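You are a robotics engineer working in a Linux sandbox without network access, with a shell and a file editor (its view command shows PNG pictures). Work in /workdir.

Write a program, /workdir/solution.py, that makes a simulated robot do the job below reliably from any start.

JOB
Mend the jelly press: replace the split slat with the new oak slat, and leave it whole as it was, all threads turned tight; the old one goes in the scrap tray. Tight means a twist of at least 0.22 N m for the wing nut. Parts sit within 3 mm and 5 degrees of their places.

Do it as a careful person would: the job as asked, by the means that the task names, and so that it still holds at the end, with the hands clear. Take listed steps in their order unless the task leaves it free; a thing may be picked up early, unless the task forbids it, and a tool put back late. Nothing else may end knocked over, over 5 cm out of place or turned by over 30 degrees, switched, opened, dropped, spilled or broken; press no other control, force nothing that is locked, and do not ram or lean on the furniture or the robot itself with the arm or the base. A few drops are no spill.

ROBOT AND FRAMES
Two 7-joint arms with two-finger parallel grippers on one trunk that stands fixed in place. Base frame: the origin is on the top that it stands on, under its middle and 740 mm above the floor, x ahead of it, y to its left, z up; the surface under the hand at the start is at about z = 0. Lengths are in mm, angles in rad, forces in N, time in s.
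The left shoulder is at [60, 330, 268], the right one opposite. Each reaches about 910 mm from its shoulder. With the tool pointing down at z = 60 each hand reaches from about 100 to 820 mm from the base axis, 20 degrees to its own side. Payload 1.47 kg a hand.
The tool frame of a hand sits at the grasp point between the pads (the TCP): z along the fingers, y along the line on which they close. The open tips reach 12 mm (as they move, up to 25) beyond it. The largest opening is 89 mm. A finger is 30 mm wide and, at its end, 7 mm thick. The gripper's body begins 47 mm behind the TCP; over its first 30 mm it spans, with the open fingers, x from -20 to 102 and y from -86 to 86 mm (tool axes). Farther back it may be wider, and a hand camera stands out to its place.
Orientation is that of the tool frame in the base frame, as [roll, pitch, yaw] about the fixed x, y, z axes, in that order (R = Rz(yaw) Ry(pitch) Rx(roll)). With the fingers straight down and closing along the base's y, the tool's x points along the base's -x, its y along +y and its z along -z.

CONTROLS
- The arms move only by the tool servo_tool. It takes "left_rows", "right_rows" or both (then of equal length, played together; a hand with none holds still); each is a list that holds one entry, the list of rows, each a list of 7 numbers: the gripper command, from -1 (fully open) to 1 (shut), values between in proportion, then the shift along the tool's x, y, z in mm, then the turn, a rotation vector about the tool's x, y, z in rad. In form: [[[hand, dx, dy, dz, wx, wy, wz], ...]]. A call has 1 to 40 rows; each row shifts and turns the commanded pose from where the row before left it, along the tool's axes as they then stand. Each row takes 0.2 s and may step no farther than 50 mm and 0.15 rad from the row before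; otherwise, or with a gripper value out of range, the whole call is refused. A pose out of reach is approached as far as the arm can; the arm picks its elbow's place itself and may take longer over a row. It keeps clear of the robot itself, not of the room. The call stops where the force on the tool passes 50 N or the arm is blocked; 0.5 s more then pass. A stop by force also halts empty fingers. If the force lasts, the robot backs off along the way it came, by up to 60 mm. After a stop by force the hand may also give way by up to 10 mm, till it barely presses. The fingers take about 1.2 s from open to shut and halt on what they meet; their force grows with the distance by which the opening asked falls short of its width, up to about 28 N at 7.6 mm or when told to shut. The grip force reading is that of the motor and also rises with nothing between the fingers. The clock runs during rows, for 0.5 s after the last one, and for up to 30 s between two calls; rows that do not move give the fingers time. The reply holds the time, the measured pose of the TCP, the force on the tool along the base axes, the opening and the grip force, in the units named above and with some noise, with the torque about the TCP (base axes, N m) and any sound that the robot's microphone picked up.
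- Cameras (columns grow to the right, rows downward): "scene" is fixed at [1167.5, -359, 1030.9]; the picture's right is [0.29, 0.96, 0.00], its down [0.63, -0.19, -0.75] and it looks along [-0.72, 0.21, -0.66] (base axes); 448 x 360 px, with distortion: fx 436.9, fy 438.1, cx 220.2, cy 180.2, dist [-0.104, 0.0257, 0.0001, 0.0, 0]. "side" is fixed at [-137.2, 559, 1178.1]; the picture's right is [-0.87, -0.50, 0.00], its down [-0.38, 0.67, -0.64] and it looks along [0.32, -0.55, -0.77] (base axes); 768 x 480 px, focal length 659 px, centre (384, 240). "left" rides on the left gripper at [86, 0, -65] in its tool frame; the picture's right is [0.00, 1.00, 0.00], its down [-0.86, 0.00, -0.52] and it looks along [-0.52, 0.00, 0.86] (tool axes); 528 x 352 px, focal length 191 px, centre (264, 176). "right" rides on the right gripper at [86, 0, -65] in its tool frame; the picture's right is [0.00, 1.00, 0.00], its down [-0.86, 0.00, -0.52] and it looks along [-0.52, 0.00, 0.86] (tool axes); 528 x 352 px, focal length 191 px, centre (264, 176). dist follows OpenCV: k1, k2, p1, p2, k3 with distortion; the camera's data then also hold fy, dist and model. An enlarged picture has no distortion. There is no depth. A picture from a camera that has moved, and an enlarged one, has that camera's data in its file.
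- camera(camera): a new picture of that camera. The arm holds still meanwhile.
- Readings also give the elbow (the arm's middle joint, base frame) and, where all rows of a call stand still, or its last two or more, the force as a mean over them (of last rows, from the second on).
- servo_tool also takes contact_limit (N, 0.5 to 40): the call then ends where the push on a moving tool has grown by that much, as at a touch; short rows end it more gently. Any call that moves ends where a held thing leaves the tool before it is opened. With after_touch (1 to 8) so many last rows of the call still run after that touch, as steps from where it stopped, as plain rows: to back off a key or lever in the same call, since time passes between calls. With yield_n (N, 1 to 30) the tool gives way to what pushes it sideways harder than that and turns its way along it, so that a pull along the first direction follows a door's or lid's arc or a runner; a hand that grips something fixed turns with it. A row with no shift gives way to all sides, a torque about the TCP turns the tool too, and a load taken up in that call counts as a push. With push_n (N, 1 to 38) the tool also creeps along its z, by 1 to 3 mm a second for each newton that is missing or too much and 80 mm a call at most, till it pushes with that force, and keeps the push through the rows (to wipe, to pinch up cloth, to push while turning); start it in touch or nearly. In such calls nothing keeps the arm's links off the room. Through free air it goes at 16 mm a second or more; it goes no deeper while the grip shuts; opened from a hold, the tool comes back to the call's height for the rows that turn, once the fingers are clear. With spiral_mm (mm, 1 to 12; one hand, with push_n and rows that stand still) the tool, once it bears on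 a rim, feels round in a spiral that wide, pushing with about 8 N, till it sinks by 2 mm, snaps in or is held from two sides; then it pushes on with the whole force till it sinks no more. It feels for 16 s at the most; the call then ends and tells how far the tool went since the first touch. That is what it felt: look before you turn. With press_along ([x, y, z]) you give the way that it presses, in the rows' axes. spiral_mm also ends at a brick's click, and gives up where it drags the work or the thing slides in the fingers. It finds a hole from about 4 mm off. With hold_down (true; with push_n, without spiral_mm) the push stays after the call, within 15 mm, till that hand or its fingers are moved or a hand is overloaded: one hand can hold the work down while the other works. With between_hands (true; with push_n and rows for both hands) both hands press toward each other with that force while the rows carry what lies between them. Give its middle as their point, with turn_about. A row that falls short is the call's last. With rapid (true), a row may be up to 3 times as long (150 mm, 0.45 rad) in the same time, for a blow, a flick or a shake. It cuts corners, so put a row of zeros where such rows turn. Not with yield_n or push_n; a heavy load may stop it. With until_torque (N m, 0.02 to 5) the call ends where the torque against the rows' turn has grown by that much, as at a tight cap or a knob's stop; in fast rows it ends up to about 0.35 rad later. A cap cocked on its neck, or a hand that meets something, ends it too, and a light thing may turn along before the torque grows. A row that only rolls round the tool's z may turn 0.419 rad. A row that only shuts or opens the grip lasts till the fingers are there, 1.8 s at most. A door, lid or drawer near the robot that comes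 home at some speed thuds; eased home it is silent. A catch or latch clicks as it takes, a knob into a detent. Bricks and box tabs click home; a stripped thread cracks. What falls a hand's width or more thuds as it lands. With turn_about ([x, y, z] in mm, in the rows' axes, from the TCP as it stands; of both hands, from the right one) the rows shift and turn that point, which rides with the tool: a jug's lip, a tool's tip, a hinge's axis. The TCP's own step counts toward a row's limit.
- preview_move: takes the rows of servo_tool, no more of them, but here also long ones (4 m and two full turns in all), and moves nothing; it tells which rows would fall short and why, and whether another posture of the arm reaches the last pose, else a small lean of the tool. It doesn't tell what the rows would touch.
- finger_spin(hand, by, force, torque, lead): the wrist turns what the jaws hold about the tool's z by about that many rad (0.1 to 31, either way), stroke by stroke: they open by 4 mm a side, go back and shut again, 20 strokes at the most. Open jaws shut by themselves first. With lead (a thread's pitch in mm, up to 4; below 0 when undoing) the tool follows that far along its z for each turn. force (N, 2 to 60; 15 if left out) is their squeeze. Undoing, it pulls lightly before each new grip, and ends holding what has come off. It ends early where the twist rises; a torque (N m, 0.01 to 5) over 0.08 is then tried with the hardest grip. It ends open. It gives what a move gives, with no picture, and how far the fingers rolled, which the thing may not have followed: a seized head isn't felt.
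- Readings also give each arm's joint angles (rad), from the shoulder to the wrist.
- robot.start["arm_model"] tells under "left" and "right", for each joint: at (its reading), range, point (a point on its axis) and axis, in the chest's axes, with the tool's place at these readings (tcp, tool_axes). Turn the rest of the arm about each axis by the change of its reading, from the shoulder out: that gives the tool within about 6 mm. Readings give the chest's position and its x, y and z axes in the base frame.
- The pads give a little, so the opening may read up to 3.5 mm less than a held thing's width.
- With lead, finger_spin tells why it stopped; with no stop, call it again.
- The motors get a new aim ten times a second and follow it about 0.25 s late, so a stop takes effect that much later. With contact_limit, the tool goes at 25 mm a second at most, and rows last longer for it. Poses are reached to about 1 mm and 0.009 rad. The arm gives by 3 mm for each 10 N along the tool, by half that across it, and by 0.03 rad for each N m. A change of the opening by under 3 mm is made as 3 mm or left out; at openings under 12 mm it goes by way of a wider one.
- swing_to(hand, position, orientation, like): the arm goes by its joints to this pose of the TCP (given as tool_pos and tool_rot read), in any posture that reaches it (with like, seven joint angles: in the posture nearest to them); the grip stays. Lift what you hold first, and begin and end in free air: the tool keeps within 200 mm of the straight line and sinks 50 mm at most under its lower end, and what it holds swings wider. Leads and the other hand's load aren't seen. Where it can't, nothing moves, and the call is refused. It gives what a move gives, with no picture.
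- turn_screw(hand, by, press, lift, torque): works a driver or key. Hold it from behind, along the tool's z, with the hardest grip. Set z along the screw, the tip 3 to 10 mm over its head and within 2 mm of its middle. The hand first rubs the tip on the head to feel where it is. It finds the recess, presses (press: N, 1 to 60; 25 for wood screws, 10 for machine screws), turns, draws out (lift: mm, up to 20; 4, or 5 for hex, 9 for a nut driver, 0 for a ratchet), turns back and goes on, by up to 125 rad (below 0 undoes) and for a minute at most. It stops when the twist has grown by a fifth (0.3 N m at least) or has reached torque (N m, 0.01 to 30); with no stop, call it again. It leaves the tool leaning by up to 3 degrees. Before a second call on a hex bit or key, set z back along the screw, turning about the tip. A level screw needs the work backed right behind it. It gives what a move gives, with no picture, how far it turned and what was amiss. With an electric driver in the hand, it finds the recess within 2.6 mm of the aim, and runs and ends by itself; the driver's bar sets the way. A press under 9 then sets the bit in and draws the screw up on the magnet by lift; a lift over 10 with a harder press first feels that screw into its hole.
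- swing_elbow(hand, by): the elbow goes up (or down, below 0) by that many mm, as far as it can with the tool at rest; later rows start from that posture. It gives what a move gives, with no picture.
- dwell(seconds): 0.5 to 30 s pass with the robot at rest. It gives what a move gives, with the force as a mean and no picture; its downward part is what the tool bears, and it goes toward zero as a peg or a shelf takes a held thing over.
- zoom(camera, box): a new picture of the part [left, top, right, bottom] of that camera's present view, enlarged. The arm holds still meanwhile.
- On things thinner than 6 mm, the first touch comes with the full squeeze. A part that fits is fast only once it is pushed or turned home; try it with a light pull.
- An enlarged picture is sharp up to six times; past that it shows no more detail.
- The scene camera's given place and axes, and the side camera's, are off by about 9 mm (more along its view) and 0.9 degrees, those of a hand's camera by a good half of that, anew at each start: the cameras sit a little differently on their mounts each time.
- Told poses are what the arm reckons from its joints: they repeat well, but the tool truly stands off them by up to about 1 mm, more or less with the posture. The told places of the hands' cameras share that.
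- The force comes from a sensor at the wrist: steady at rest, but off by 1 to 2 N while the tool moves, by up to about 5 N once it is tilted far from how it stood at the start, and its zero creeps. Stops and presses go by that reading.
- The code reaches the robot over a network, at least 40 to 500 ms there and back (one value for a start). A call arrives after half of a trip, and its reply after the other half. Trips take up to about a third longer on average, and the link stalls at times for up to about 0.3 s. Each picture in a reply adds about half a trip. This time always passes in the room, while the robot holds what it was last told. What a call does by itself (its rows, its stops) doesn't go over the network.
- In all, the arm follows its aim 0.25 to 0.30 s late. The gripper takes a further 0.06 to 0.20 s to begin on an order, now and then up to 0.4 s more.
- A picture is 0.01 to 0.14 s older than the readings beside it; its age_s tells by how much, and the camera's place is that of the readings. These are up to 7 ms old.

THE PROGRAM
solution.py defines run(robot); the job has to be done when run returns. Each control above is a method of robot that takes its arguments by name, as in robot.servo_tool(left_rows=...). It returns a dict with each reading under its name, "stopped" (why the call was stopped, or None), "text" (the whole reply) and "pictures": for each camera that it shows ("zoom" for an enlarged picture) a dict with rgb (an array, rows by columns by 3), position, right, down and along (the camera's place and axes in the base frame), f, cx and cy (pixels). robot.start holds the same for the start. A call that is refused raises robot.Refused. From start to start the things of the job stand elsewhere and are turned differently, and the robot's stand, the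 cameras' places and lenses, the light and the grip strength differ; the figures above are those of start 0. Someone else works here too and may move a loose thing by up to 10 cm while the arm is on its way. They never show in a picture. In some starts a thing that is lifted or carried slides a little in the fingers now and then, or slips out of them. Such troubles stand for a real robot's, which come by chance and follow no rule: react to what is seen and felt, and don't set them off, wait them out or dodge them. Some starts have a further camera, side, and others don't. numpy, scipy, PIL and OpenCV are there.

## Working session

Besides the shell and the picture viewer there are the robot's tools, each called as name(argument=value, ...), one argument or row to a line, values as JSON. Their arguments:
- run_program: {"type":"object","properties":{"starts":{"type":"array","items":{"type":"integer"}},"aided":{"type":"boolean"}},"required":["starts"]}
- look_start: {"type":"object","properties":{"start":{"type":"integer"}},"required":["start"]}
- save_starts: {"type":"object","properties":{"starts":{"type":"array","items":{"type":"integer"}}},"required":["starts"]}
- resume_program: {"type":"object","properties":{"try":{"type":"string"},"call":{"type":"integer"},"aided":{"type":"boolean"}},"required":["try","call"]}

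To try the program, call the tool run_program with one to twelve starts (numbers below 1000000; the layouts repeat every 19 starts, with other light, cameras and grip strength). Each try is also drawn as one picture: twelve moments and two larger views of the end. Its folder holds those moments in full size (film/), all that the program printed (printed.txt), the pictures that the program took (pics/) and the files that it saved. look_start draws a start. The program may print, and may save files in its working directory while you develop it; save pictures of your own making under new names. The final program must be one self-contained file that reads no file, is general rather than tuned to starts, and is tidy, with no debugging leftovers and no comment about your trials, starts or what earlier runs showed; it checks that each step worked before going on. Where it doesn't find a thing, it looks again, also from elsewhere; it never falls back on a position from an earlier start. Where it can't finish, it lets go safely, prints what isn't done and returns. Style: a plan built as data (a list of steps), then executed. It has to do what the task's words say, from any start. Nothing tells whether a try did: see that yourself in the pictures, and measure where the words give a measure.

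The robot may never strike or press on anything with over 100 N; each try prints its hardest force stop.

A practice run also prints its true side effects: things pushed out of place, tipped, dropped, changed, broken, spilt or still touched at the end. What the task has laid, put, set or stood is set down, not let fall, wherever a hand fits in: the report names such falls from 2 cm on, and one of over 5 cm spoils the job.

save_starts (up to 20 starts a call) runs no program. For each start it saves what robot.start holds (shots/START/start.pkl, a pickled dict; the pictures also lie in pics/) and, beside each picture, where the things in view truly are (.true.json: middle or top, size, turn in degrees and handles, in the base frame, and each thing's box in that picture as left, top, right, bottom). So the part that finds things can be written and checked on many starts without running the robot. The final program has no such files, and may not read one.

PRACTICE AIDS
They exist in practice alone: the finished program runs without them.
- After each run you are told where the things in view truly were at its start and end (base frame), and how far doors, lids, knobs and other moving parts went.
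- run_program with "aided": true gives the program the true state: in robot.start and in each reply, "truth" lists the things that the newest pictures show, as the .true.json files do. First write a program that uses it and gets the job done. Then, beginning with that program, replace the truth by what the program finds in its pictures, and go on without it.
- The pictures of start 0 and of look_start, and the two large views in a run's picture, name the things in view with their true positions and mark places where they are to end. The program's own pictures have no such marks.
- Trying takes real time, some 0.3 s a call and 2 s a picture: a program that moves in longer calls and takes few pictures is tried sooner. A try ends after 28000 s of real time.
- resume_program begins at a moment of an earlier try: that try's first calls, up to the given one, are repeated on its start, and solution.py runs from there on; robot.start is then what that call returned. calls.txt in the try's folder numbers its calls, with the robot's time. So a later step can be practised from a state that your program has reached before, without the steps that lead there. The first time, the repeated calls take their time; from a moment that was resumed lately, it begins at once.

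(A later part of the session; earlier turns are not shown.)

```bash
cd /workdir && wc -l src/*.py && cat src/g_job.py | sed -n 1,420p
```

```text
   97 src/a_head.py
  128 src/b_shape.py
  155 src/c_parts.py
  263 src/d_vision.py
  178 src/e_arm.py
  210 src/f_scene.py
  878 src/g_job.py
 1909 total
# ---------------------------------------------------------------- the job

GOOD_FIT = 0.45         # the share of a thing's edges that has to be seen
TRIES = 8               # for each part that is moved
TIGHT = 0.55            # N m at the wrist, well over the 0.22 that a wing nut needs
STROKE_OPENING = 46.0   # wide enough for the fingers to turn round the wings


class Job:
    """What the robot can do with the things of the scene."""

    def __init__(self, robot):
        self.robot = robot
        self.hand, self.idle_hand = Hand(robot, "right"), Hand(robot, "left")
        self.eyes = Eyes(robot, self.hand)
        self.scene = Scene()
        self.misses = []
        self.reserved = []

    @property
    def held(self):
        return next((thing for thing in self.scene.things if thing.carrier is self.hand), None)

    # ------------------------------------------------------------ getting about

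    def relief(self, margin, *without):
        return Relief(self.scene, self.scene.apart_from(self.hand, *without), margin)

    def route(self, goal):
        """Poses along a low way to a safe height over goal, above the press and wherever loose things may be now."""
        scene, hand = self.scene, self.hand
        relief = Relief(scene, scene.apart_from(hand) + [thing.range for thing in scene.loose], 14)
        points = hand_points(round(hand.width))
        if self.held:
            points = np.vstack([points, moved(self.held.local, self.held.kind.shape.skin())])
        way = [hand.aim, *hand.line(hand.aim, goal, 10, 0.045)]
        needed = np.array([pose[2, 3] + max(0, 20 - relief.headroom(moved(pose, points))) for pose in way])
        apart = np.abs(np.arange(len(way))[:, None] - np.arange(len(way)))
        levels = (needed - 10 * np.maximum(apart - 3, 0)).max(1)
        way = [raised(pose, level - pose[2, 3]) for pose, level in zip(way, levels)]
        end = raised(goal, needed[-1] - goal[2, 3])
        return [*hand.line(hand.aim, way[0]), *way[3:-1:3], way[-1], *hand.line(way[-1], end)]

    def cross(self, goal):
        self.hand.follow(self.route(goal))

    def travel(self, goal):
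        """Go to goal from above, feeling the last part of the way down."""
        hand = self.hand
        if span(hand.aim, goal) > 8 or angle_between(hand.aim, goal) > 0.1:
            self.cross(goal)
        if hand.aim[2, 3] <= goal[2, 3] + 1:
            hand.move(goal)
        elif hand.feel(goal, 8, 5.0):
            raise Trouble("something stood in the way")

    def can_travel(self, *poses):
        way = self.route(poses[0])
        for pose in poses:
            way += self.hand.line(way[-1], pose)
        return self.hand.can_follow(way)

    def can_come_in(self, tool):
        return self.can_travel(tool @ shift(z=-60), tool)

    def lower(self, goal, limit=3.0, step=1.0):
        """Feel toward goal till something bears the hand twice at the same height. Tells whether it does."""
        for _ in range(4):
            height = self.hand.pose[2, 3]
            if not self.hand.feel(goal, limit, step):
                return False
            if height - self.hand.pose[2, 3] < 1.0:
                break
        return True

    def withdraw(self, height=330):
        hand = self.hand
        hand.play(hand.line(hand.aim, raised(hand.aim, max(0, height - hand.aim[2, 3]))))

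    def unwind(self):
        """The arm's joints drift toward their ends as it works. Where they have gone far, swing them back."""
        hand = self.hand
        if hand.drift > 1.0:
            self.withdraw(420)
            with contextlib.suppress(self.robot.Refused):
                hand.swing(hand.vantage(hand.pose[:3, 3], 420, 0.0))

    # ------------------------------------------------------------ finding things

    def look_at(self, points, wrist, height=300):
        """A picture of the points from above."""
        self.cross(self.hand.vantage(points.mean(0), height, wrist))
        return self.eyes.picture(points, 20)

    def fit_near(self, thing, pictures, play, reach=12.0):
        """Fit the thing, with what rides on it, near where it is thought to be."""
        shape, others, kind = self.scene.body(thing), self.scene.apart_from(thing), thing.kind
        play = play if kind.looks else (*play[:5], 1e-6)
        fit = best_fit(pictures, shape, [(0, thing.pose)], play, 2.0, others, kind.colour)
        if fit.share < 0.62:
            step, pivot = max(reach / 6, 1.0), shift(*thing.middle)
            sweep = np.pi if kind is NUT else 1.0 * bool(kind.looks)
            ways = turns(moved(inverse(pivot) @ thing.pose, shape.points), step, sweep)
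            found = scan(pictures, shape, [pivot @ way @ inverse(pivot) @ thing.pose for way in ways],
                         grid(reach, step), step)
            fit = max(fit, best_fit(pictures, shape, found, play, step, others, kind.colour, 3), key=lambda f: f.share)
        if kind is SLAT and tilt_of(fit.pose) > 1:
            fit = max(fit, refine(pictures, shape, fit.pose @ END_FOR_END, play, others), key=lambda f: f.share)
        return fit

    def spot(self, thing, pictures):
        """Update the thing's pose if the pictures show it about where it was. Tells whether they do."""
        grounded = self.scene.grounded(thing.pose)
        if thing in self.scene.loose and tilt_of(thing.pose) < 0.05 and abs(grounded[2, 3] - thing.pose[2, 3]) < 2.5:
            thing.put(grounded)
        fit = self.fit_near(thing, pictures, thing.play)
        if fit.share >= GOOD_FIT:
            thing.update(fit.pose)
        return fit.share >= GOOD_FIT

    def candidates(self, thing, shape, pictures, places, step, tilt=0, spin=0):
        """(score, pose) for the shape resting that way on the ground within 70 mm of the places."""
        scene, found, rest = self.scene, [], shape.resting(turn(x=deg(tilt)) @ turn(z=deg(spin)))
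        ways = turns(moved(rest, shape.points), step, 2 * np.pi if tilt else np.pi * bool(thing.kind.looks))
        taken = scene.surfaces(thing)
        for place in places:
            origin = np.r_[place[:2], scene.ground(place)]
            spots = origin + grid(70, step)
            spots[:, 2] = scene.ground(spots)
            spots = spots[(70 < spots[:, 0]) & (spots[:, 0] < scene.back + 35)]
            spots = spots[taken.query(spots + moved(rest, shape.middle))[0] > 7]
            poses = [shift(*origin) @ way @ rest for way in ways]
            found += scan(pictures, shape, poses, spots - origin, step, thing.kind.colour)
        return found

    def search(self, thing, pictures, places, step, shape=None):
        """The best fit of the thing standing upright near the places."""
        shape = shape or self.scene.body(thing)
        found = self.candidates(thing, shape, pictures, places, step)
        return best_fit(pictures, shape, found, ON_LEVEL, step, self.scene.apart_from(thing), thing.kind.colour)

    def cage_candidates(self, slat, pictures, step):
        """(score, pose) for the slat lying or leaning on the floor of the press's cage."""
        floor, colour, taken = self.scene.base.pose @ shift(z=CAGE_FLOOR), slat.kind.colour, self.scene.surfaces(slat)
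        offsets, spine, found = grid(50, step), np.outer(np.arange(8, 80, 16), UP), []
        for tilt, spin in itertools.product((12, 25, 40, 55, 72, 90), (0, 45, 90, 135)):
            rest = SLAT_SHAPE.resting(turn(x=deg(tilt)) @ turn(z=deg(spin)))
            for way in turns(moved(rest, SLAT_SHAPE.points), step, 2 * np.pi):
                pose = floor @ way @ rest
                free = taken.query(offsets[:, None] + moved(pose, spine), distance_upper_bound=3.5)[0].min(1) > 3.5
                found += scan(pictures, SLAT_SHAPE, [pose], offsets[free], step, colour)
        return [(score * colour_share(pictures, SLAT_SHAPE, pose, colour, count=80)[0], pose) for score, pose in found]

    def search_fallen(self, thing, pictures, places, guess):
        """The best fit of a part that may lie any way near the places, or may have come down in the press."""
        scene, kind, others = self.scene, thing.kind, self.scene.apart_from(thing)
        step = 2.5 if kind is NUT else 3.5
        groups = [self.candidates(thing, kind.shape, pictures, places, step, *rest) for rest in kind.rests]
        if thing in scene.seats:
            offsets = np.vstack([grid(24, step) + height * UP for height in np.arange(0, 40, 4)])
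            spins = turns(kind.shape.points, step, np.pi if kind is NUT else 0.3 * bool(kind.looks))
            poses = [scene.seat_of(thing) @ shift(*kind.shape.middle) @ turn(*tilt) @ spin @ shift(*-kind.shape.middle)
                     for tilt in grid(0.3, 0.15) for spin in spins]
            groups.append(scan(pictures, kind.shape, poses, offsets, step, kind.colour))
        found = [(np.inf, guess), *(find for group in groups for find in distinct(group, kind.shape, step, 5))]
        if kind.shape is SLAT_SHAPE and any(span(shift(*place), scene.base.pose) < 130 for place in places):
            found += distinct(self.cage_candidates(thing, pictures, step), kind.shape, step, 20)
        fit = best_fit(pictures, kind.shape, found, FREE, step, others, kind.colour, 45)
        upright = refine(pictures, kind.shape, scene.grounded(fit.pose), NEARLY_LEVEL, others, (4, 2.5, 1.5, 0.8, 0.5))
        return upright if tilt_of(fit.pose) < 0.15 and upright.share > 0.8 * fit.share > 0 else fit

    def sightings(self, thing, everywhere):
        """Fits of the thing where it was, then round about, then all over the table. A glimpse earns a closer look."""
        scene, last = self.scene, thing.middle
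        yield self.fit_near(thing, [self.look_at(thing.points, 0.0)], thing.play)
        areas = moved(scene.board.pose, grid(BOARD_HALF + 50, 250))
        areas = sorted(areas, key=lambda area: np.linalg.norm(area - last))
        for round_, area in enumerate([last, last, *areas * everywhere]):
            places, corners = (np.c_[area[:2] + oblong(half, half), np.full(4, BOARD_TOP)] for half in (60, 120))
            pictures = [self.look_at(corners, wrist) for wrist in ((-1.6, 1.5) if round_ % 2 else (0.0, -2.6))]
            if not thing.kind.grips:
                yield self.search(thing, pictures, places, 3 if thing is scene.holder else 6)
            elif (glimpse := self.search_fallen(thing, pictures, places, thing.pose)).share > 0.25:
                points = moved(glimpse.pose, thing.kind.shape.points)
                pictures = [self.look_at(points, wrist, 220) for wrist in ((0.0, 1.5) if round_ % 2 else (-2.6, -1.0))]
                yield self.search_fallen(thing, pictures, [points.mean(0)], glimpse.pose)

    def find(self, thing, everywhere=True):
        """Look for the thing, and tell whether it was found."""
        scene = self.scene
        for fit in self.sightings(thing, everywhere):
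            weakest = 0.25 if thing is scene.split_slat or fit.share > 0.68 else 0.37
            if fit.share > GOOD_FIT and fit.weakest > weakest and fit.count > 80:
                scene.settle(thing, fit.pose)
                return True
        return False

    def seen_in_tray(self, slat):
        """Look whether the slat hides part of the tray's blue floor. The lettering there is too thin to count."""
        tray = self.scene.tray
        pictures = [self.look_at(tray.points, wrist, 200) for wrist in (-1.2, 0.4)]
        if not self.spot(tray, pictures):
            return False
        floor = moved(tray.pose, grid((54, 44), 1) + TRAY_FLOOR * UP)
        for picture in pictures:
            seen = picture.shows(picture.project(floor))
            seen &= in_sight(floor, picture.eye, [*picture.blockers, *self.scene.apart_from(slat, tray)])
            hidden = seen & (picture.sample(picture.mask(is_blue), floor, np.zeros((1, 3)))[0] == 0)
            if cv2.erode(np.uint8(hidden).reshape(109, 89), np.ones((5, 5))).sum() < 200:
                return False
        slat.put(tray.pose @ shift(z=TRAY_FLOOR) @ SLAT_SHAPE.resting(turn(y=np.pi / 2)), tray)
        return True

    def require(self, thing):
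        if not self.find(thing):
            raise Lost(f"the {thing.name} was not found")

    def review(self, thing):
        """After a mishap, back off and see anew where everything is."""
        scene = self.scene
        if not self.held:
            self.hand.grip(thing.grip.opening)
        self.withdraw()
        self.unwind()
        if thing.carrier is None and not (thing is scene.split_slat and self.seen_in_tray(thing)):
            self.require(thing)
        self.require(scene.base)
        if thing.carrier is scene.base:
            self.require(thing)
        for other in scene.loose:
            if other is not thing:
                self.find(other, everywhere=False)

    def overview(self, round_):
        """Two pictures that cover the table, taken from other places in each round."""
        pictures = []
        for place in ([(300, 80), (300, -260)], [(380, -120), (300, 200)], [(240, -60), (380, -380)])[round_]:
            self.withdraw()
            self.hand.move(self.hand.vantage(place, 430, (-2.4, 2.4, 0.0)[round_]))
            pictures.append(self.eyes.picture())
        return pictures

    def survey(self):
        """Find the board and the press, and calibrate the camera on the press."""
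        scene = self.scene
        self.idle_hand.move(pointing((260, 520, 450), 0))
        self.hand.grip(FULL_OPENING)
        for round_ in range(3):
            pictures = self.overview(round_)
            self.find_board(pictures)
            press = self.search(scene.base, pictures, moved(scene.board.pose, grid(BOARD_HALF - 20, 130)), 10)
            if press.count:
                scene.base.put(facing_right(press.pose))
                if self.calibrate(pictures) and self.find_board(pictures):
                    return
            scene.base.put(None)
        raise Trouble("the press was not found")

    def find_board(self, pictures):
        """Take over the board's likeliest pose. Tells whether the pictures bear it out."""
        ways = [standing(320, -30, 0, -np.pi / 2) @ way for way in turns(BOARD.shape.points, 12, np.pi / 2)]
        found = scan(pictures, BOARD.shape, ways, grid((150, 220), 12), 12)
        fit = best_fit(pictures, BOARD.shape, found, ON_LEVEL, 12, self.scene.apart_from())
        self.scene.board.put(fit.pose)
        return fit.share > GOOD_FIT

    def calibrate(self, overview):
        """Find the camera's true mount from views of the press all round. Tells whether they agree."""
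        base = self.scene.base
        press, pictures, fits = self.scene.body(base), [], []
        poses = [base.pose @ way for way in turns(press.points, 3, 0.4)]
        offsets = np.vstack([grid(45, 3) + height * UP for height in np.arange(-30, 31, 4)])
        for wrist in (-2.35, -0.8, 0.8, 2.35):
            view = [self.look_at(moved(base.pose, press.points), wrist, 320)]
            fit = best_fit(view, press, scan(view, press, poses, offsets, 3), FREE, 3, tries=3)
            pictures += view
            fits.append(refine(view, press, fit.pose, FREE, (), (4, 3, 2, 1)).pose)
        guess, mount = reconcile(pictures, fits, press.skin(30), base.pose)
        for picture in pictures + overview:
            picture.camera = picture.told @ mount
        (pose,), mount = adjust(pictures + overview, [(press, guess)], [(20, 20, 1e-3, 0.005, 0.005, 0.3)],
                                (4, 4, 3, 2, 1.5, 1, 0.7, 0.5), calibrate=True)
        agree = min(judge([picture], press, pose).share for picture in pictures) > GOOD_FIT
        if agree:
            self.eyes.mount = mount
            base.put(pose)
        return agree

    def find_tray(self):
        """From afar the tray's length may pass for its width, so it gets a closer look."""
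        scene = self.scene
        places = moved(scene.board.pose, grid(BOARD_HALF + 110, 130))
        for round_ in (1, 0, 2):
            glimpse = self.search(scene.tray, self.overview(round_), places, 8)
            if glimpse.share > GOOD_FIT:
                points = moved(glimpse.pose, TRAY.shape.points)
                pictures = [self.look_at(points, wrist) for wrist in (-1.2, 0.4)]
                fit = self.search(scene.tray, pictures, [points.mean(0)], 4)
                if fit.share > 0.35:
                    return scene.tray.put(fit.pose)
        raise Trouble("the scrap tray was not found")

    def find_new_slat(self):
        """The new slat stands in a holder somewhere on the board."""
        scene = self.scene
        both = Shape.joined(SLAT_SHAPE, [(HOLDER.shape, np.eye(4))])
        for wrist, along in itertools.product((2.2, -1.9, 0.8, -0.6), (170, -170)):
            places = moved(scene.board.pose, grid((130, 70), 130) + [along, 0, 0])
            picture = self.look_at(np.concatenate([places + offset for offset in grid(50, 50)]), wrist, 330)
            fit = self.search(scene.new_slat, [picture], places, 3, both)
            if fit.share > 0.52 and fit.count > 100:
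                scene.new_slat.put(facing_right(fit.pose))
                return scene.holder.put(fit.pose)
        raise Trouble("the new slat was not found")

    def find_split_slat(self):
        """The split slat is the grey one among the oak ones."""
        scene = self.scene
        for wrist in (-2.0, 1.0, -0.5, 2.5):
            picture = self.look_at(np.concatenate([slat.points for slat in scene.slats]), wrist, 290)
            if not self.spot(scene.base, [picture]):
                self.require(scene.base)
                continue
            colours = [picture.colours(picture.surface(SLAT_SHAPE, slat.pose, scene.apart_from(slat)))
                       for slat in scene.slats]
            warmth = [np.median(rgb[:, 0] - rgb[:, 2]) if len(rgb) else np.inf for rgb in colours]
            greyest, second = np.argsort(warmth)[:2]
            if warmth[greyest] < 0.6 * warmth[second]:
                slat = scene.slats.pop(greyest)
                scene.things.remove(slat)
                scene.seats[scene.new_slat] = scene.seats[scene.split_slat] = scene.seats.pop(slat)
                return scene.split_slat.put(slat.pose, scene.base)
        raise Trouble("no slat looked split")

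    # ------------------------------------------------------------ taking things

    def best_way(self, thing, pose, grasp):
        """The least turn that leaves the thing, at pose in the press, looking the same and gives the hand room."""
        relief, points = self.relief(4, thing), hand_points(thing.grip.opening)

        def cost(way):
            tool = pose @ way @ grasp
            return (np.linalg.norm(rotvec(way)) + 50 * (not self.hand.reaches(tool))
                    + max(0, 280 - self.idle_hand.distance(tool @ shift(z=-300))) / 20
                    + max(0, -relief.headroom(moved(tool, points[points[:, 2] < -30]))))

        ways = sorted(thing.likenesses(), key=cost)
        return next((way for way in ways[:12] if self.can_come_in(pose @ way @ grasp)), ways[0])

    def hindrance(self, thing, grip, relief):
        """By how much the hand lacks room for this grip, and more for each time that it has failed."""
        tool = thing.pose @ grip.pose
        points = hand_points(grip.opening, tilt_of(tool @ DOWN) > 0.2)
        room = min(relief.headroom(moved(tool @ shift(z=-back), points)) for back in (0, 25, 50))
        tried = sum(span(tool, other) < 15 and angle_between(tool, other) < 0.5 for other in self.misses)
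        return max(0, -1 - room) + 4 * tried + 20 * (not self.hand.reaches(tool))

    def grips_for(self, thing, *without):
        """Grips for a loose thing as it lies: the plainest and roomiest first."""
        relief, floor, options = self.relief(3, thing, *without), thing.points[:, 2].min(), []
        for grip in thing.possible_grips():
            tool, fingers = thing.pose @ grip.pose, hand_points(grip.width)
            lift = max(0, floor + 1.5 - moved(tool, fingers)[:, 2].min())
            tool, tilt, lean = raised(tool, lift), tilt_of(tool @ DOWN), tilt_of(grip.pose @ DOWN)
            if lift > 18 or tilt > deg(62) or moved(grip.rest @ grip.pose, fingers)[:, 2].min() < -11:
                continue
            grip = grip._replace(pose=inverse(thing.pose) @ tool, then=grip.then or (grip if lift > 3.5 else None))
            righting = 2 * lean if tilt_of(grip.rest) < 1 else 3 + 2 * max(lean, np.pi - lean)
            cost = (tilt + righting * (thing is not self.scene.split_slat)
                    + (grip.then is not None) * (3 + 4 * abs(tool[2, 1]))
                    + 0.3 * angle_between(grip.pose, thing.grip.pose) + self.hindrance(thing, grip, relief))
            options.append((cost, grip))
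        return [grip for _, grip in sorted(options, key=lambda option: option[0])]

    def choose_grip(self, thing):
        if thing.carrier is self.scene.base:
            usual = thing.kind.grips[0] if thing.askew else thing.grip
            thing.grip = usual._replace(pose=self.best_way(thing, thing.pose, usual.pose) @ usual.pose)
            return
        grip = next((grip for grip in self.grips_for(thing)[:16] if self.can_come_in(thing.pose @ grip.pose)), None)
        if grip is None:
            raise Trouble(f"the hand cannot get at the {thing.name}")
        thing.grip = grip

    def standoff(self, thing, height):
        """The pose on the way in to the chosen grip from which the tool is so high over the thing."""
        tool = thing.pose @ thing.grip.pose
        return tool @ shift(z=-max(thing.points[:, 2].max() + height - tool[2, 3], height / 2))

    def locate(self, thing):
        """Bring the open hand over the thing and see exactly how it stands."""
        for _ in range(3):
            self.choose_grip(thing)
            self.hand.grip(thing.grip.opening)
            self.travel(self.standoff(thing, 50))
            expected = thing.pose
            if not self.spot(thing, [self.eyes.picture(thing.points)]):
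                break
            if span(expected, thing.pose) < 4 and angle_between(expected, thing.pose) < 0.5:
                return
        raise Trouble(f"the {thing.name} was not where it had been")

    def close_in(self, thing, tool):
        """From its standoff, bring the open fingers round the thing."""
        hand, clear = self.hand, tool @ shift(z=(inverse(tool) @ self.standoff(thing, 30))[2, 3])
        if thing.askew and hand.feel(clear, 8, 5.0):
            raise Trouble("something stood in the way")
        hand.settle(clear)
        if hand.feel(tool, 5, 3.0) and np.linalg.norm((tool - hand.pose)[:3, 3]) > (4 if thing.askew else 2.5):
            hand.move(clear)
            raise Trouble(f"the fingers met something beside the {thing.name}")

    def squeeze(self, thing):
        hand, opening = self.hand, self.hand.opening
        hand.grip(0)
        if abs(hand.width - thing.grip.width) > 2.5:
            hand.grip(opening)
            raise Trouble(f"the fingers missed the {thing.name}")

    def hold(self, thing):
```

```bash
cd /workdir && sed -n 420,880p src/g_job.py
```

```text
    def hold(self, thing):
        """The thing rides with the hand from now on; the pads have centred it between them."""
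        thing.put(thing.pose, self.hand)
        thing.local = shift(y=-moved(thing.local @ thing.grip.pose, PAD * UP)[1]) @ thing.local
        self.hand.least_width = 2.0

    def least_hindrance(self, thing, *without):
        relief = self.relief(3, thing, *without)
        return next((self.hindrance(thing, grip, relief) for grip in self.grips_for(thing, *without)), np.inf)

    def hemmed_in(self, thing, *without):
        """Whether it is a loose thing that lies where even the best grip is hindered."""
        return not thing.carrier and self.least_hindrance(thing, *without) > 1

    def clear_round(self, thing):
        """Where it is another loose part that keeps the hand from the thing, put that one somewhere else."""
        scene = self.scene
        for other in [*scene.nuts, *scene.big_parts]:
            if other is thing or other.carrier or self.hemmed_in(thing, other) or self.hemmed_in(other):
                continue
            grip = self.grips_for(thing, other)[0]
            tools = [thing.pose @ grip.pose @ shift(z=-back) for back in (0, 50)]
            self.reserved = [moved(tool, hand_points(grip.opening, True)) for tool in tools]
            try:
                return self.bring(other, self.park)
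            finally:
                self.reserved = []

    def slide_out(self, thing):
        """Where they have room, set the shut fingertips lightly on the thing and slide it toward open ground."""
        hand, relief, points, pose = self.hand, self.relief(0, thing), thing.points, thing.pose
        tops = points[points[:, 2] > points[:, 2].max() - 2]
        top = tops.mean(0)
        outward = tops[np.linalg.norm(tops - top, axis=1).argmax()] - top
        clearance = relief.clearance(points[:, 2].min())
        turned = [turn(z=angle) for angle in np.arange(24) * np.pi / 12]

        def openness(way):
            room = np.minimum(clearance[relief.cells(top + np.outer([0.3, 0.6, 1.0], way))], 45)
            thing.put(shift(*way) @ pose)
            return (room.sum() + 2 * room.min() - abs(hand.distance(shift(*(top + way))) - 420) / 5
                    - 2 * min(self.least_hindrance(thing), 30))

        way = max((moved(spin, [55.0, 0.0, 0.0]) for spin in turned), key=openness)
        thing.put(pose)

        def room_for(tool):
            return min(relief.headroom(moved(shift(*way * share) @ tool, hand_points(0))) for share in (0, 0.5, 1))

        tools = [shift(*(top + share * outward + 24 * UP)) @ spin @ DOWN for share in (0, -0.6, 0.6) for spin in turned]
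        tool = max(tools, key=lambda tool: min(room_for(tool), 8) - abs(hand.wrist_angle(tool)))
        if room_for(tool) < -3:
            return
        hand.grip(0)
        self.travel(raised(tool, 12))
        if self.lower(raised(tool, -12), 2):
            hand.slide(way, 3)
            thing.put(shift(*way) @ thing.pose)
        hand.move(raised(hand.aim, 40))
        hand.grip(thing.grip.opening)
        self.require(thing)

    def take(self, thing):
        if self.hemmed_in(thing):
            self.clear_round(thing)
        if np.ptp(thing.points[:, 2]) < 26 and thing not in self.scene.big_parts and self.hemmed_in(thing):
            self.slide_out(thing)
        carrier = thing.carrier
        self.locate(thing)
        self.close_in(thing, thing.pose @ thing.grip.pose)
        if thing.on_wing:
            # The fingertips have to go right down to catch the wing that lies on the ground.
            self.hand.grip(thing.grip.width + 6)
            self.hand.feel(raised(self.hand.aim, -6), 2, 0.7)
        self.squeeze(thing)
        self.hold(thing)
        for _ in range(3):
            if not self.hand.feel(raised(self.hand.aim, 28), 15):
                return
        self.release(thing, carrier)
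        raise Trouble(f"the {thing.name} would not come out")

    def fetch(self, thing):
        """Get the thing into the hand by its usual grip. A makeshift grip only serves to scrap or to park it."""
        for _ in range(4):
            if self.held:
                self.park(self.held)
            if thing.kind is NUT and thing.carrier is self.scene.base:
                self.unscrew(thing)
            else:
                self.take(thing)
            if not thing.askew or thing is self.scene.split_slat:
                return
        raise Trouble(f"there was no good grip on the {thing.name}")

    def measure_held(self, thing, picture=None):
        """See how the thing sits in the fingers now: it may have slid or swung in them."""
        picture = picture or self.eyes.picture(thing.points, 25 if thing.askew else 15)
        shape, slides = thing.kind.shape, np.outer(np.arange(-16, 4), UP)
        poses, play = [thing.pose], thing.kind.fitting.play
        if thing.askew:
            pads = self.hand.pose @ shift(z=PAD)
            poses = [pads @ turn(y=swing) @ inverse(pads) @ thing.pose for swing in np.linspace(-0.8, 0.8, 41)]
            play = (2, 2, 3, 0.1, 0.1, 0.1)
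        if thing.kind is NUT:
            poses = [pose @ way for pose in poses for way in turns(shape.points, 1.5, 0.9)]
        found = [(1, thing.pose), *scan([picture], shape, poses, slides, 1.3)]
        fit = best_fit([picture], shape, found, play, 1.5, self.scene.apart_from(thing), tries=4)
        if fit.share >= GOOD_FIT:
            thing.put(fit.pose, self.hand)

    def release(self, thing, carrier=None):
        hand = self.hand
        thing.put(thing.pose, carrier)
        hand.grip(hand.width + 6)
        hand.grip(thing.grip.opening)
        hand.move(hand.aim @ shift(z=-30), 10)
        hand.move(raised(hand.aim, 20))

    # ------------------------------------------------------------ putting things down

    def room_to_keep(self, thing):
        """Points that later steps need clear of the thing: the ways to tray and new slat, the bigger parts' places."""
        scene, slat = self.scene, self.scene.new_slat
        room = [np.empty((0, 3)), *self.reserved]
        if slat not in scene.loose:
            return np.vstack(room)
        usual = SLAT.grips[0]
        tools = [*self.tray_poses(usual, usual.pose)[:1], *(slat.pose @ grip.pose for grip in self.grips_for(slat)[:1])]
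        room += [moved(raised(tool, height), hand_points(24)) for tool in tools for height in (0, 60)]
        parts = [part for part in scene.big_parts if thing.kind is NUT and part.carrier is scene.base]
        for part in parts:
            self.choose_grip(part)
            part.put(next(self.parking_places(part, *scene.nuts), part.pose))
            room += [part.points, moved(part.pose @ part.grip.pose, hand_points(part.grip.opening))]
        for part in parts:
            part.put(scene.seat_of(part), scene.base)
        return np.vstack(room)

    def at_ease(self, tool, farthest):
        """Whether the arm gets to this pose near the ground with room to spare."""
        hand = self.hand
        return (hand.reaches(tool, 250, farthest) and hand.reaches(tool @ shift(z=-280), 200, farthest + 10)
                and abs(hand.wrist_angle(tool)) < 2.5 and tool[0, 3] > 150 and self.idle_hand.distance(tool) > 210)

    def parking_places(self, thing, *without):
        """Poses on the board or beside it where thing and hand have room and the ground is flat: the nearest first."""
        scene, hand, rest = self.scene, self.hand, thing.grip.rest
        others, outline = scene.apart_from(hand, thing, *without), moved(rest, thing.kind.shape.skin(200))
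        grips = [thing.grip, thing.grip.then] if thing.askew else [thing.grip]
        hands = [moved(rest @ grip.pose, hand_points(grip.opening, thing.askew)) for grip in grips]
        room = np.vstack([outline, *hands])
        sole = outline[outline[:, 2] < 3]
        foot = np.abs(sole[:, :2]).max(0).min()
        places = moved(scene.board.pose, grid(BOARD_HALF + 190 - foot, 12))
        places[:, 2] = scene.ground(places)
        places = places[(np.abs(scene.beyond_board(places)) > foot + 10) & (places[:, 0] > 150)]
        cost = np.linalg.norm(places[:, :2] - thing.pose[:2, 3], axis=1) + 40 * (scene.beyond_board(places) > 0)
        yaw = split_yaw(thing.pose @ thing.grip.pose)[0] - split_yaw(rest @ thing.grip.pose)[0]
        options = sorted((cost[k] + 13 * abs(j), k, j) for k in range(len(places)) for j in range(-6, 6))
        kept, offered = cKDTree(self.room_to_keep(thing)), []
        for margin, farthest, gap in ((20, 600, 25), (14, 640, 22), (8, 655, 15), (6, 665, -1)):
            relief = Relief(scene, others, margin)
            open_ground = relief.under(places) <= places[:, 2] + 1
            for _, k, j in options:
                if not open_ground[k]:
                    continue
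                pose = standing(*places[k], yaw + j * np.pi / 6)
                if (all(self.at_ease(pose @ rest @ grip.pose, farthest) for grip in grips)
                        and np.abs(scene.beyond_board(moved(pose, sole))).min() > 8
                        and relief.admits(moved(pose, room), pose[2, 3])
                        and kept.query(moved(pose, outline))[0].min() > gap
                        and all(span(pose, other) > 40 or angle_between(pose, other) > 1 for other in offered)):
                    offered.append(pose)
                    yield pose

    def park(self, thing):
        """Put the held thing down on free ground."""
        rest, then = thing.grip.rest, thing.grip.then
        place = next((place for place in itertools.islice(self.parking_places(thing), 30)
                      if self.can_travel(place @ rest @ inverse(thing.local))
                      and (not then or self.can_come_in(place @ rest @ then.pose))), None)
        if place is None:
            self.make_room(thing)
            raise Trouble(f"there was no room for the {thing.name}")
        self.cross(place @ rest @ inverse(thing.local))
        self.measure_held(thing)
        pose = place @ turn(z=yaw_of(inverse(place) @ thing.pose @ inverse(rest))) @ rest
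        tool = pose @ inverse(thing.local)
        self.travel(raised(tool, 12 + 8 * thing.askew))
        if not self.lower(raised(tool, -6), step=1.5):
            raise Trouble(f"nothing bore the {thing.name}")
        self.release(thing)
        thing.put(pose)
        if not self.spot(thing, [self.eyes.picture(thing.points)]):
            raise Trouble(f"the {thing.name} did not stay where it was put")

    def make_room(self, thing):
        """Put a big part back in its seat for now, and move the nuts out of its way."""
        if thing in self.scene.big_parts and not thing.askew:
            self.refit(thing)
            for nut in self.scene.nuts:
                self.bring(nut, self.park)

    def tray_poses(self, grip, grasp):
        """Tool poses that lay a slat into the tray, with the tool at grasp on one of its ends: the best first."""
        tray, relief = self.scene.tray, self.relief(10, self.scene.tray, self.scene.split_slat)
        slope, end = shift(-35, 0, TRAY_FLOOR + 10) @ turn(y=deg(68)), END_FOR_END if grasp[2, 3] < 40 else np.eye(4)
        ways = [slope @ turn(z=quarter * np.pi / 2) @ end @ grasp for quarter in range(4)]
        way = min(ways, key=lambda way: 4 * abs(way[2, 1]) + 2 * way[2, 2] - 0.2 * way[2, 0])
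        options = []
        for angle in np.arange(24) * np.pi / 12:
            tool = tray.pose @ turn(z=angle) @ way
            heading = np.arctan2(tool[1, 2], tool[0, 2]) - self.hand.bearing(tool)
            room = relief.headroom(moved(tool, hand_points(grip.opening + 4)))
            options.append((abs(wrap(heading - 0.7)) + abs(np.sin(angle)) + max(0, 4 - room), tool))
        return [tool for cost, tool in sorted(options, key=lambda option: option[0]) if cost < 6]

    def scrap(self, slat):
        """Lay the held slat in the tray."""
        scene, hand = self.scene, self.hand
        if not self.spot(scene.tray, [self.look_at(scene.tray.points, -1.2, 230)]):
            self.require(scene.tray)
        self.measure_held(slat)
        tools = self.tray_poses(slat.grip, inverse(slat.local))
        tool = next((tool for tool in tools if self.can_travel(raised(tool, -10))), None)
        if tool is None:
            raise Trouble("the hand cannot get into the tray")
        self.travel(raised(tool, 15))
        if not self.lower(raised(tool, -12)):
            raise Trouble("the tray's floor was not felt")
        slat.put(slat.pose)
        hand.grip(slat.grip.width + 5)
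        hand.grip(slat.grip.opening + 4)
        hand.move(raised(hand.aim, 140), 20)
        if not self.seen_in_tray(slat):
            raise Trouble(f"the {slat.name} was not seen in the tray")

    # ------------------------------------------------------------ putting things in their seats

    def aim_at(self, thing, seat):
        """From just above the seat, measure where the press stands and how the thing is held."""
        scene, base = self.scene, self.scene.base
        if not self.spot(base, [self.eyes.picture(base.points)]):
            raise Trouble("the press was not where it had been")
        picture = self.eyes.picture(np.vstack([thing.points, moved(base.pose @ seat, 5 * UP)]), 15)
        self.measure_held(thing, picture)
        if thing.kind is NUT:
            stud = BASE.shape.around(seat[:3, 3], 12)
            others = [*scene.apart_from(base), (YOKE.shape, scene.yoke.pose)]
            fit = refine([picture], stud, base.pose, (2, 2, 0.3, 1e-5, 1e-5, 1e-5), others)
            if fit.share >= GOOD_FIT:
                base.put(fit.pose)

    def insert(self, thing, seat):
        """Bring the held thing down into its seat. Where it meets the rim, try the likeliest place not yet tried."""
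        base, hand, (_, hover, depth, slack) = self.scene.base, self.hand, thing.kind.fitting
        seat = seat @ self.best_way(thing, base.pose @ seat, inverse(thing.local))

        def tool(height, offset=(0, 0, 0)):
            return base.pose @ seat @ shift(*offset) @ shift(z=height) @ inverse(thing.local)

        def place():
            return (inverse(base.pose @ seat) @ thing.pose)[:3, 3]

        self.travel(tool(hover))
        self.aim_at(thing, seat)
        hand.trim(1.0)
        hand.move(tool(hover - 2))
        if hand.feel(tool(depth + 4), 4, 3.0):
            self.measure_held(thing)
        offsets = grid(4 * slack, slack / 3)
        covers = np.exp(-(np.linalg.norm(offsets - offsets[:, None], axis=2) / slack) ** 4)
        chance = 1 / (1 + (np.linalg.norm(offsets, axis=1) / slack) ** 2) ** 2
        for attempt in range(20):
            offset = offsets[np.argmax(covers @ chance)]
            hand.trim(0.5)
            hand.move(tool(depth + 3, offset))
            self.lower(tool(-4, offset))
            if place()[2] > 1.5 and (attempt % 3 == 1 or abs(place()[2] - depth) > 1.5):
                self.measure_held(thing)
            if 1.5 < place()[2] < depth - 2:
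                self.lower(tool(-4, offset), 8)
            if place()[2] < 1.5:
                return self.release(thing, base)
            chance *= 1 - 0.85 * np.exp(-(np.linalg.norm((offsets - place())[:, :2], axis=1) / slack) ** 4)
        hand.move(tool(hover))
        raise Trouble(f"the {thing.name} would not go into its place")

    def check_seated(self, thing, picture):
        seat = self.scene.seat_of(thing)
        thing.put(seat @ turn(z=yaw_of(inverse(seat) @ thing.pose)), self.scene.base)
        fit = self.fit_near(thing, [picture], IN_SEAT, 3)
        miss = inverse(thing.pose) @ fit.pose
        if fit.share < GOOD_FIT or np.linalg.norm(miss[:3, 3]) > 2.8 or tilt_of(miss) > deg(4):
            raise Trouble(f"the {thing.name} does not sit in its place")
        thing.put(thing.pose @ turn(z=yaw_of(miss)), self.scene.base)

    def refit(self, thing):
        self.insert(thing, self.scene.seats[thing])
        self.check_seated(thing, self.eyes.picture(thing.points))

    # ------------------------------------------------------------ the wing nuts

    def start_strokes(self, nut, way):
        """Bring the fingers round the nut so that the wrist has room for half a turn that way (1 undoes)."""
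        hand = self.hand
        self.locate(nut)
        hand.grip(STROKE_OPENING)
        tool = nut.pose @ nut.grip.pose
        middle = wrap(hand.wrist_angle(tool) - way * np.pi / 2, np.pi)
        wrist = np.clip(middle, np.pi / 2 - WRIST_LIMIT, WRIST_LIMIT - np.pi / 2) + way * np.pi / 2
        tool = tool @ turn(z=wrist - hand.wrist_angle(tool))
        hand.roll(hand.wrist_angle(hand.aim) - wrist)
        self.close_in(nut, tool)
        return tool

    def stroke_back(self, tool):
        hand = self.hand
        hand.grip(STROKE_OPENING)
        hand.follow(hand.rolled(hand.wrist + wrap(hand.wrist_angle(hand.aim) - hand.wrist) - hand.wrist_angle(tool)))
        hand.settle(tool, 1.0)

    def unscrew(self, nut):
        """Turn the nut back by half turns till it comes away."""
        hand, base = self.hand, self.scene.base
        tool = self.start_strokes(nut, 1)
        for _ in range(24):
            self.squeeze(nut)
            tool = raised(tool, THREAD_PITCH / 2)
            nut.put(raised(nut.pose, THREAD_PITCH / 2), base)
            if nut.local[2, 3] > self.scene.seats[nut][2, 3] + THREAD_LENGTH - 2:
                if self.turn_off(nut):
                    return
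            elif hand.roll(np.pi, THREAD_PITCH / 2):
                raise Trouble(f"the {nut.name} would not turn")
            self.stroke_back(tool)
        raise Trouble(f"the {nut.name} did not come off")

    def turn_off(self, nut):
        """One of the last half turns, then a pull, firmer where the nut binds. Tells whether it came away."""
        hand = self.hand
        binds = hand.roll(np.pi, THREAD_PITCH / 2, 0.25, until_torque=0.15)
        end = hand.aim
        if not hand.feel(raised(end, 12), 12 if binds else 6, 1.0):
            nut.put(hand.pose @ inverse(nut.grip.pose))
            self.hold(nut)
            hand.move(raised(hand.aim, 4))
            return True
        hand.move(end)
        if binds:
            hand.roll(-1.0)
            raise Trouble(f"the {nut.name} bound on its stud")
        return False

    def screw_on(self, nut):
        """Set the held nut on its stud and turn it down till it is tight."""
        stud = self.scene.seat_of(nut)
        tool = pointing(stud[:3, 3], self.hand.bearing(stud) - np.pi / 2)
        self.insert(nut, self.scene.seats[nut] @ standing(0, 0, THREAD_LENGTH, yaw_of(tool @ nut.local) - yaw_of(stud)))
        self.tighten(nut)
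        self.check_seated(nut, self.eyes.picture(nut.points))

    def tighten(self, nut):
        hand, base, seat = self.hand, self.scene.base, self.scene.seats[nut]
        tool = self.start_strokes(nut, -1)
        for _ in range(24):
            zero = hand.twist
            self.squeeze(nut)
            if hand.roll(-np.pi, -THREAD_PITCH / 2, 0.25, until_torque=0.15):
                firm = 0
                while firm < 2 and hand.wrist < WRIST_LIMIT + 0.08 and not hand.roll(-0.05):
                    firm += hand.twist - zero > TIGHT
                if firm == 2:
                    nut.put(nut.pose @ turn(z=yaw_of(hand.pose @ DOWN) - yaw_of(nut.pose) + deg(20)), base)
                    hand.grip(STROKE_OPENING)
                    return hand.move(raised(hand.aim, 50), 10)
            sink = np.clip(nut.local[2, 3] - seat[2, 3], 0, THREAD_PITCH / 2)
            tool = raised(tool, -sink)
            nut.put(raised(nut.pose, -sink), base)
            self.stroke_back(tool)
        raise Trouble(f"the {nut.name} did not come tight")

    # ------------------------------------------------------------ steps

    def bring(self, thing, deliver):
        """Fetch the thing and deliver it. Where something goes wrong, look round and start over."""
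        scene = self.scene
        for attempt in range(TRIES):
            try:
                if attempt:
                    self.review(thing)
                self.unwind()
                if thing.carrier is not scene.tray:
                    self.fetch(thing)
                    deliver(thing)
                return
            except (Trouble, self.robot.Refused) as trouble:
                print(f"{thing.name}: {trouble}")
                self.misses.append(thing.pose @ thing.grip.pose)
                if isinstance(trouble, Dropped):
                    thing.put(scene.grounded(thing.pose))
        raise Trouble(f"the {thing.name} could not be brought")

    def inspect(self):
        """Look the mended press over."""
        scene = self.scene
        picture = self.look_at(scene.base.points, -1.0, 320)
        if not self.spot(scene.base, [picture]):
            raise Trouble("the press does not look whole")

    def finish(self):
        """Set down whatever is still held, and take the hand clear."""
        hand, thing = self.hand, self.held
        with contextlib.suppress(Trouble, Lost, self.robot.Refused):
            if thing:
                self.park(thing)
        with contextlib.suppress(Trouble, self.robot.Refused):
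            if hand.least_width:
                self.lower(raised(hand.aim, -hand.aim[2, 3]), 5, 5.0)
        hand.grip(max(hand.opening, hand.width + 20 * (hand.opening == 0)))
        self.withdraw()


def plan(job):
    """The steps, each as its name, an action and what that acts on."""
    scene = job.scene
    first, second = scene.nuts
    return [
        ("find the press", job.survey),
        ("find the scrap tray", job.find_tray),
        ("find the new slat", job.find_new_slat),
        ("take off the first wing nut", job.bring, first, job.park),
        ("take off the second wing nut", job.bring, second, job.park),
        ("take off the yoke", job.bring, scene.yoke, job.park),
        ("take off the collar", job.bring, scene.collar, job.park),
        ("take off the hoop", job.bring, scene.hoop, job.park),
        ("find the split slat", job.find_split_slat),
        ("lay the split slat in the scrap tray", job.bring, scene.split_slat, job.scrap),
        ("put in the new slat", job.bring, scene.new_slat, job.refit),
        ("put the hoop back", job.bring, scene.hoop, job.refit),
        ("put the collar back", job.bring, scene.collar, job.refit),
        ("put the yoke back", job.bring, scene.yoke, job.refit),
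        ("screw the second wing nut on tight", job.bring, second, job.screw_on),
        ("screw the first wing nut on tight", job.bring, first, job.screw_on),
        ("look the press over", job.inspect),
    ]


def run(robot):
    job = Job(robot)
    steps = plan(job)
    for index, (_, action, *arguments) in enumerate(steps):
        try:
            action(*arguments)
        except Exception as trouble:
            print(f"Stopped: {trouble}. Not done: " + "; ".join(step[0] for step in steps[index:]))
            break
    job.finish()
```

```bash
cd /workdir && cat dev/sheet.py; ls runs/067_start307/pics | grep png | tr '\n' ' ' | tail -c 1500; python dev/sheet.py 067_start300 350 && cp /tmp/sheet.png /tmp/s300.png
```

```text
import sys,cv2,numpy as np
r=sys.argv[1]; ims=[]
for n in sys.argv[2:]:
    im=cv2.imread(f'runs/{r}/pics/{int(n):03d}_zoom.png'); im=cv2.resize(im,(480,320)); cv2.putText(im,n,(4,18),0,.6,(0,255,255),2); ims.append(im)
while len(ims)%3: ims.append(ims[0]*0)
cv2.imwrite(f'/tmp/sheet_{r[-3:]}.png',np.vstack([np.hstack(ims[i:i+3]) for i in range(0,len(ims),3)]))
.png 365_zoom.png 376_zoom.png 382_zoom.png 395_zoom.png 397_zoom.png 399_zoom.png 402_zoom.png 404_zoom.png 406_zoom.png 408_zoom.png 410_zoom.png 412_zoom.png 414_zoom.png 416_zoom.png 419_zoom.png 421_zoom.png 423_zoom.png 425_zoom.png 427_zoom.png 430_zoom.png 432_zoom.png 434_zoom.png 436_zoom.png 438_zoom.png 441_zoom.png 445_zoom.png 452_zoom.png 454_zoom.png 456_zoom.png 458_zoom.png 460_zoom.png 462_zoom.png 465_zoom.png 467_zoom.png 469_zoom.png 471_zoom.png 473_zoom.png 475_zoom.png 480_zoom.png 491_zoom.png 499_zoom.png 505_zoom.png 511_zoom.png 513_zoom.png 515_zoom.png 517_zoom.png 519_zoom.png 521_zoom.png 523_zoom.png 525_zoom.png 528_zoom.png 530_zoom.png 532_zoom.png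 534_zoom.png 536_zoom.png 538_zoom.png 540_zoom.png 542_zoom.png 546_zoom.png 555_zoom.png 557_zoom.png 559_zoom.png 561_zoom.png 563_zoom.png 565_zoom.png 567_zoom.png 569_zoom.png 572_zoom.png 574_zoom.png 576_zoom.png 578_zoom.png 580_zoom.png 582_zoom.png 584_zoom.png 586_zoom.png 592_zoom.png 602_zoom.png 604_zoom.png 606_zoom.png 608_zoom.png 610_zoom.png 612_zoom.png 614_zoom.png 616_zoom.png 618_zoom.png 620_zoom.png 622_zoom.png 624_zoom.png 628_zoom.png 637_zoom.png 639_zoom.png 641_zoom.png 643_zoom.png 645_zoom.png 647_zoom.png 649_zoom.png 651_zoom.png 653_zoom.png 655_zoom.png 657_zoom.png 659_zoom.png 663_zoom.png 671_zoom.png 673_zoom.png 675_zoom.png 677_zoom.png 679_zoom.png 681_zoom.png 683_zoom.png 685_zoom.png 687_zoom.png 689_zoom.png 691_zoom.png 693_zoom.png 697_zoom.png cp: cannot stat '/tmp/sheet.png': No such file or directory
```

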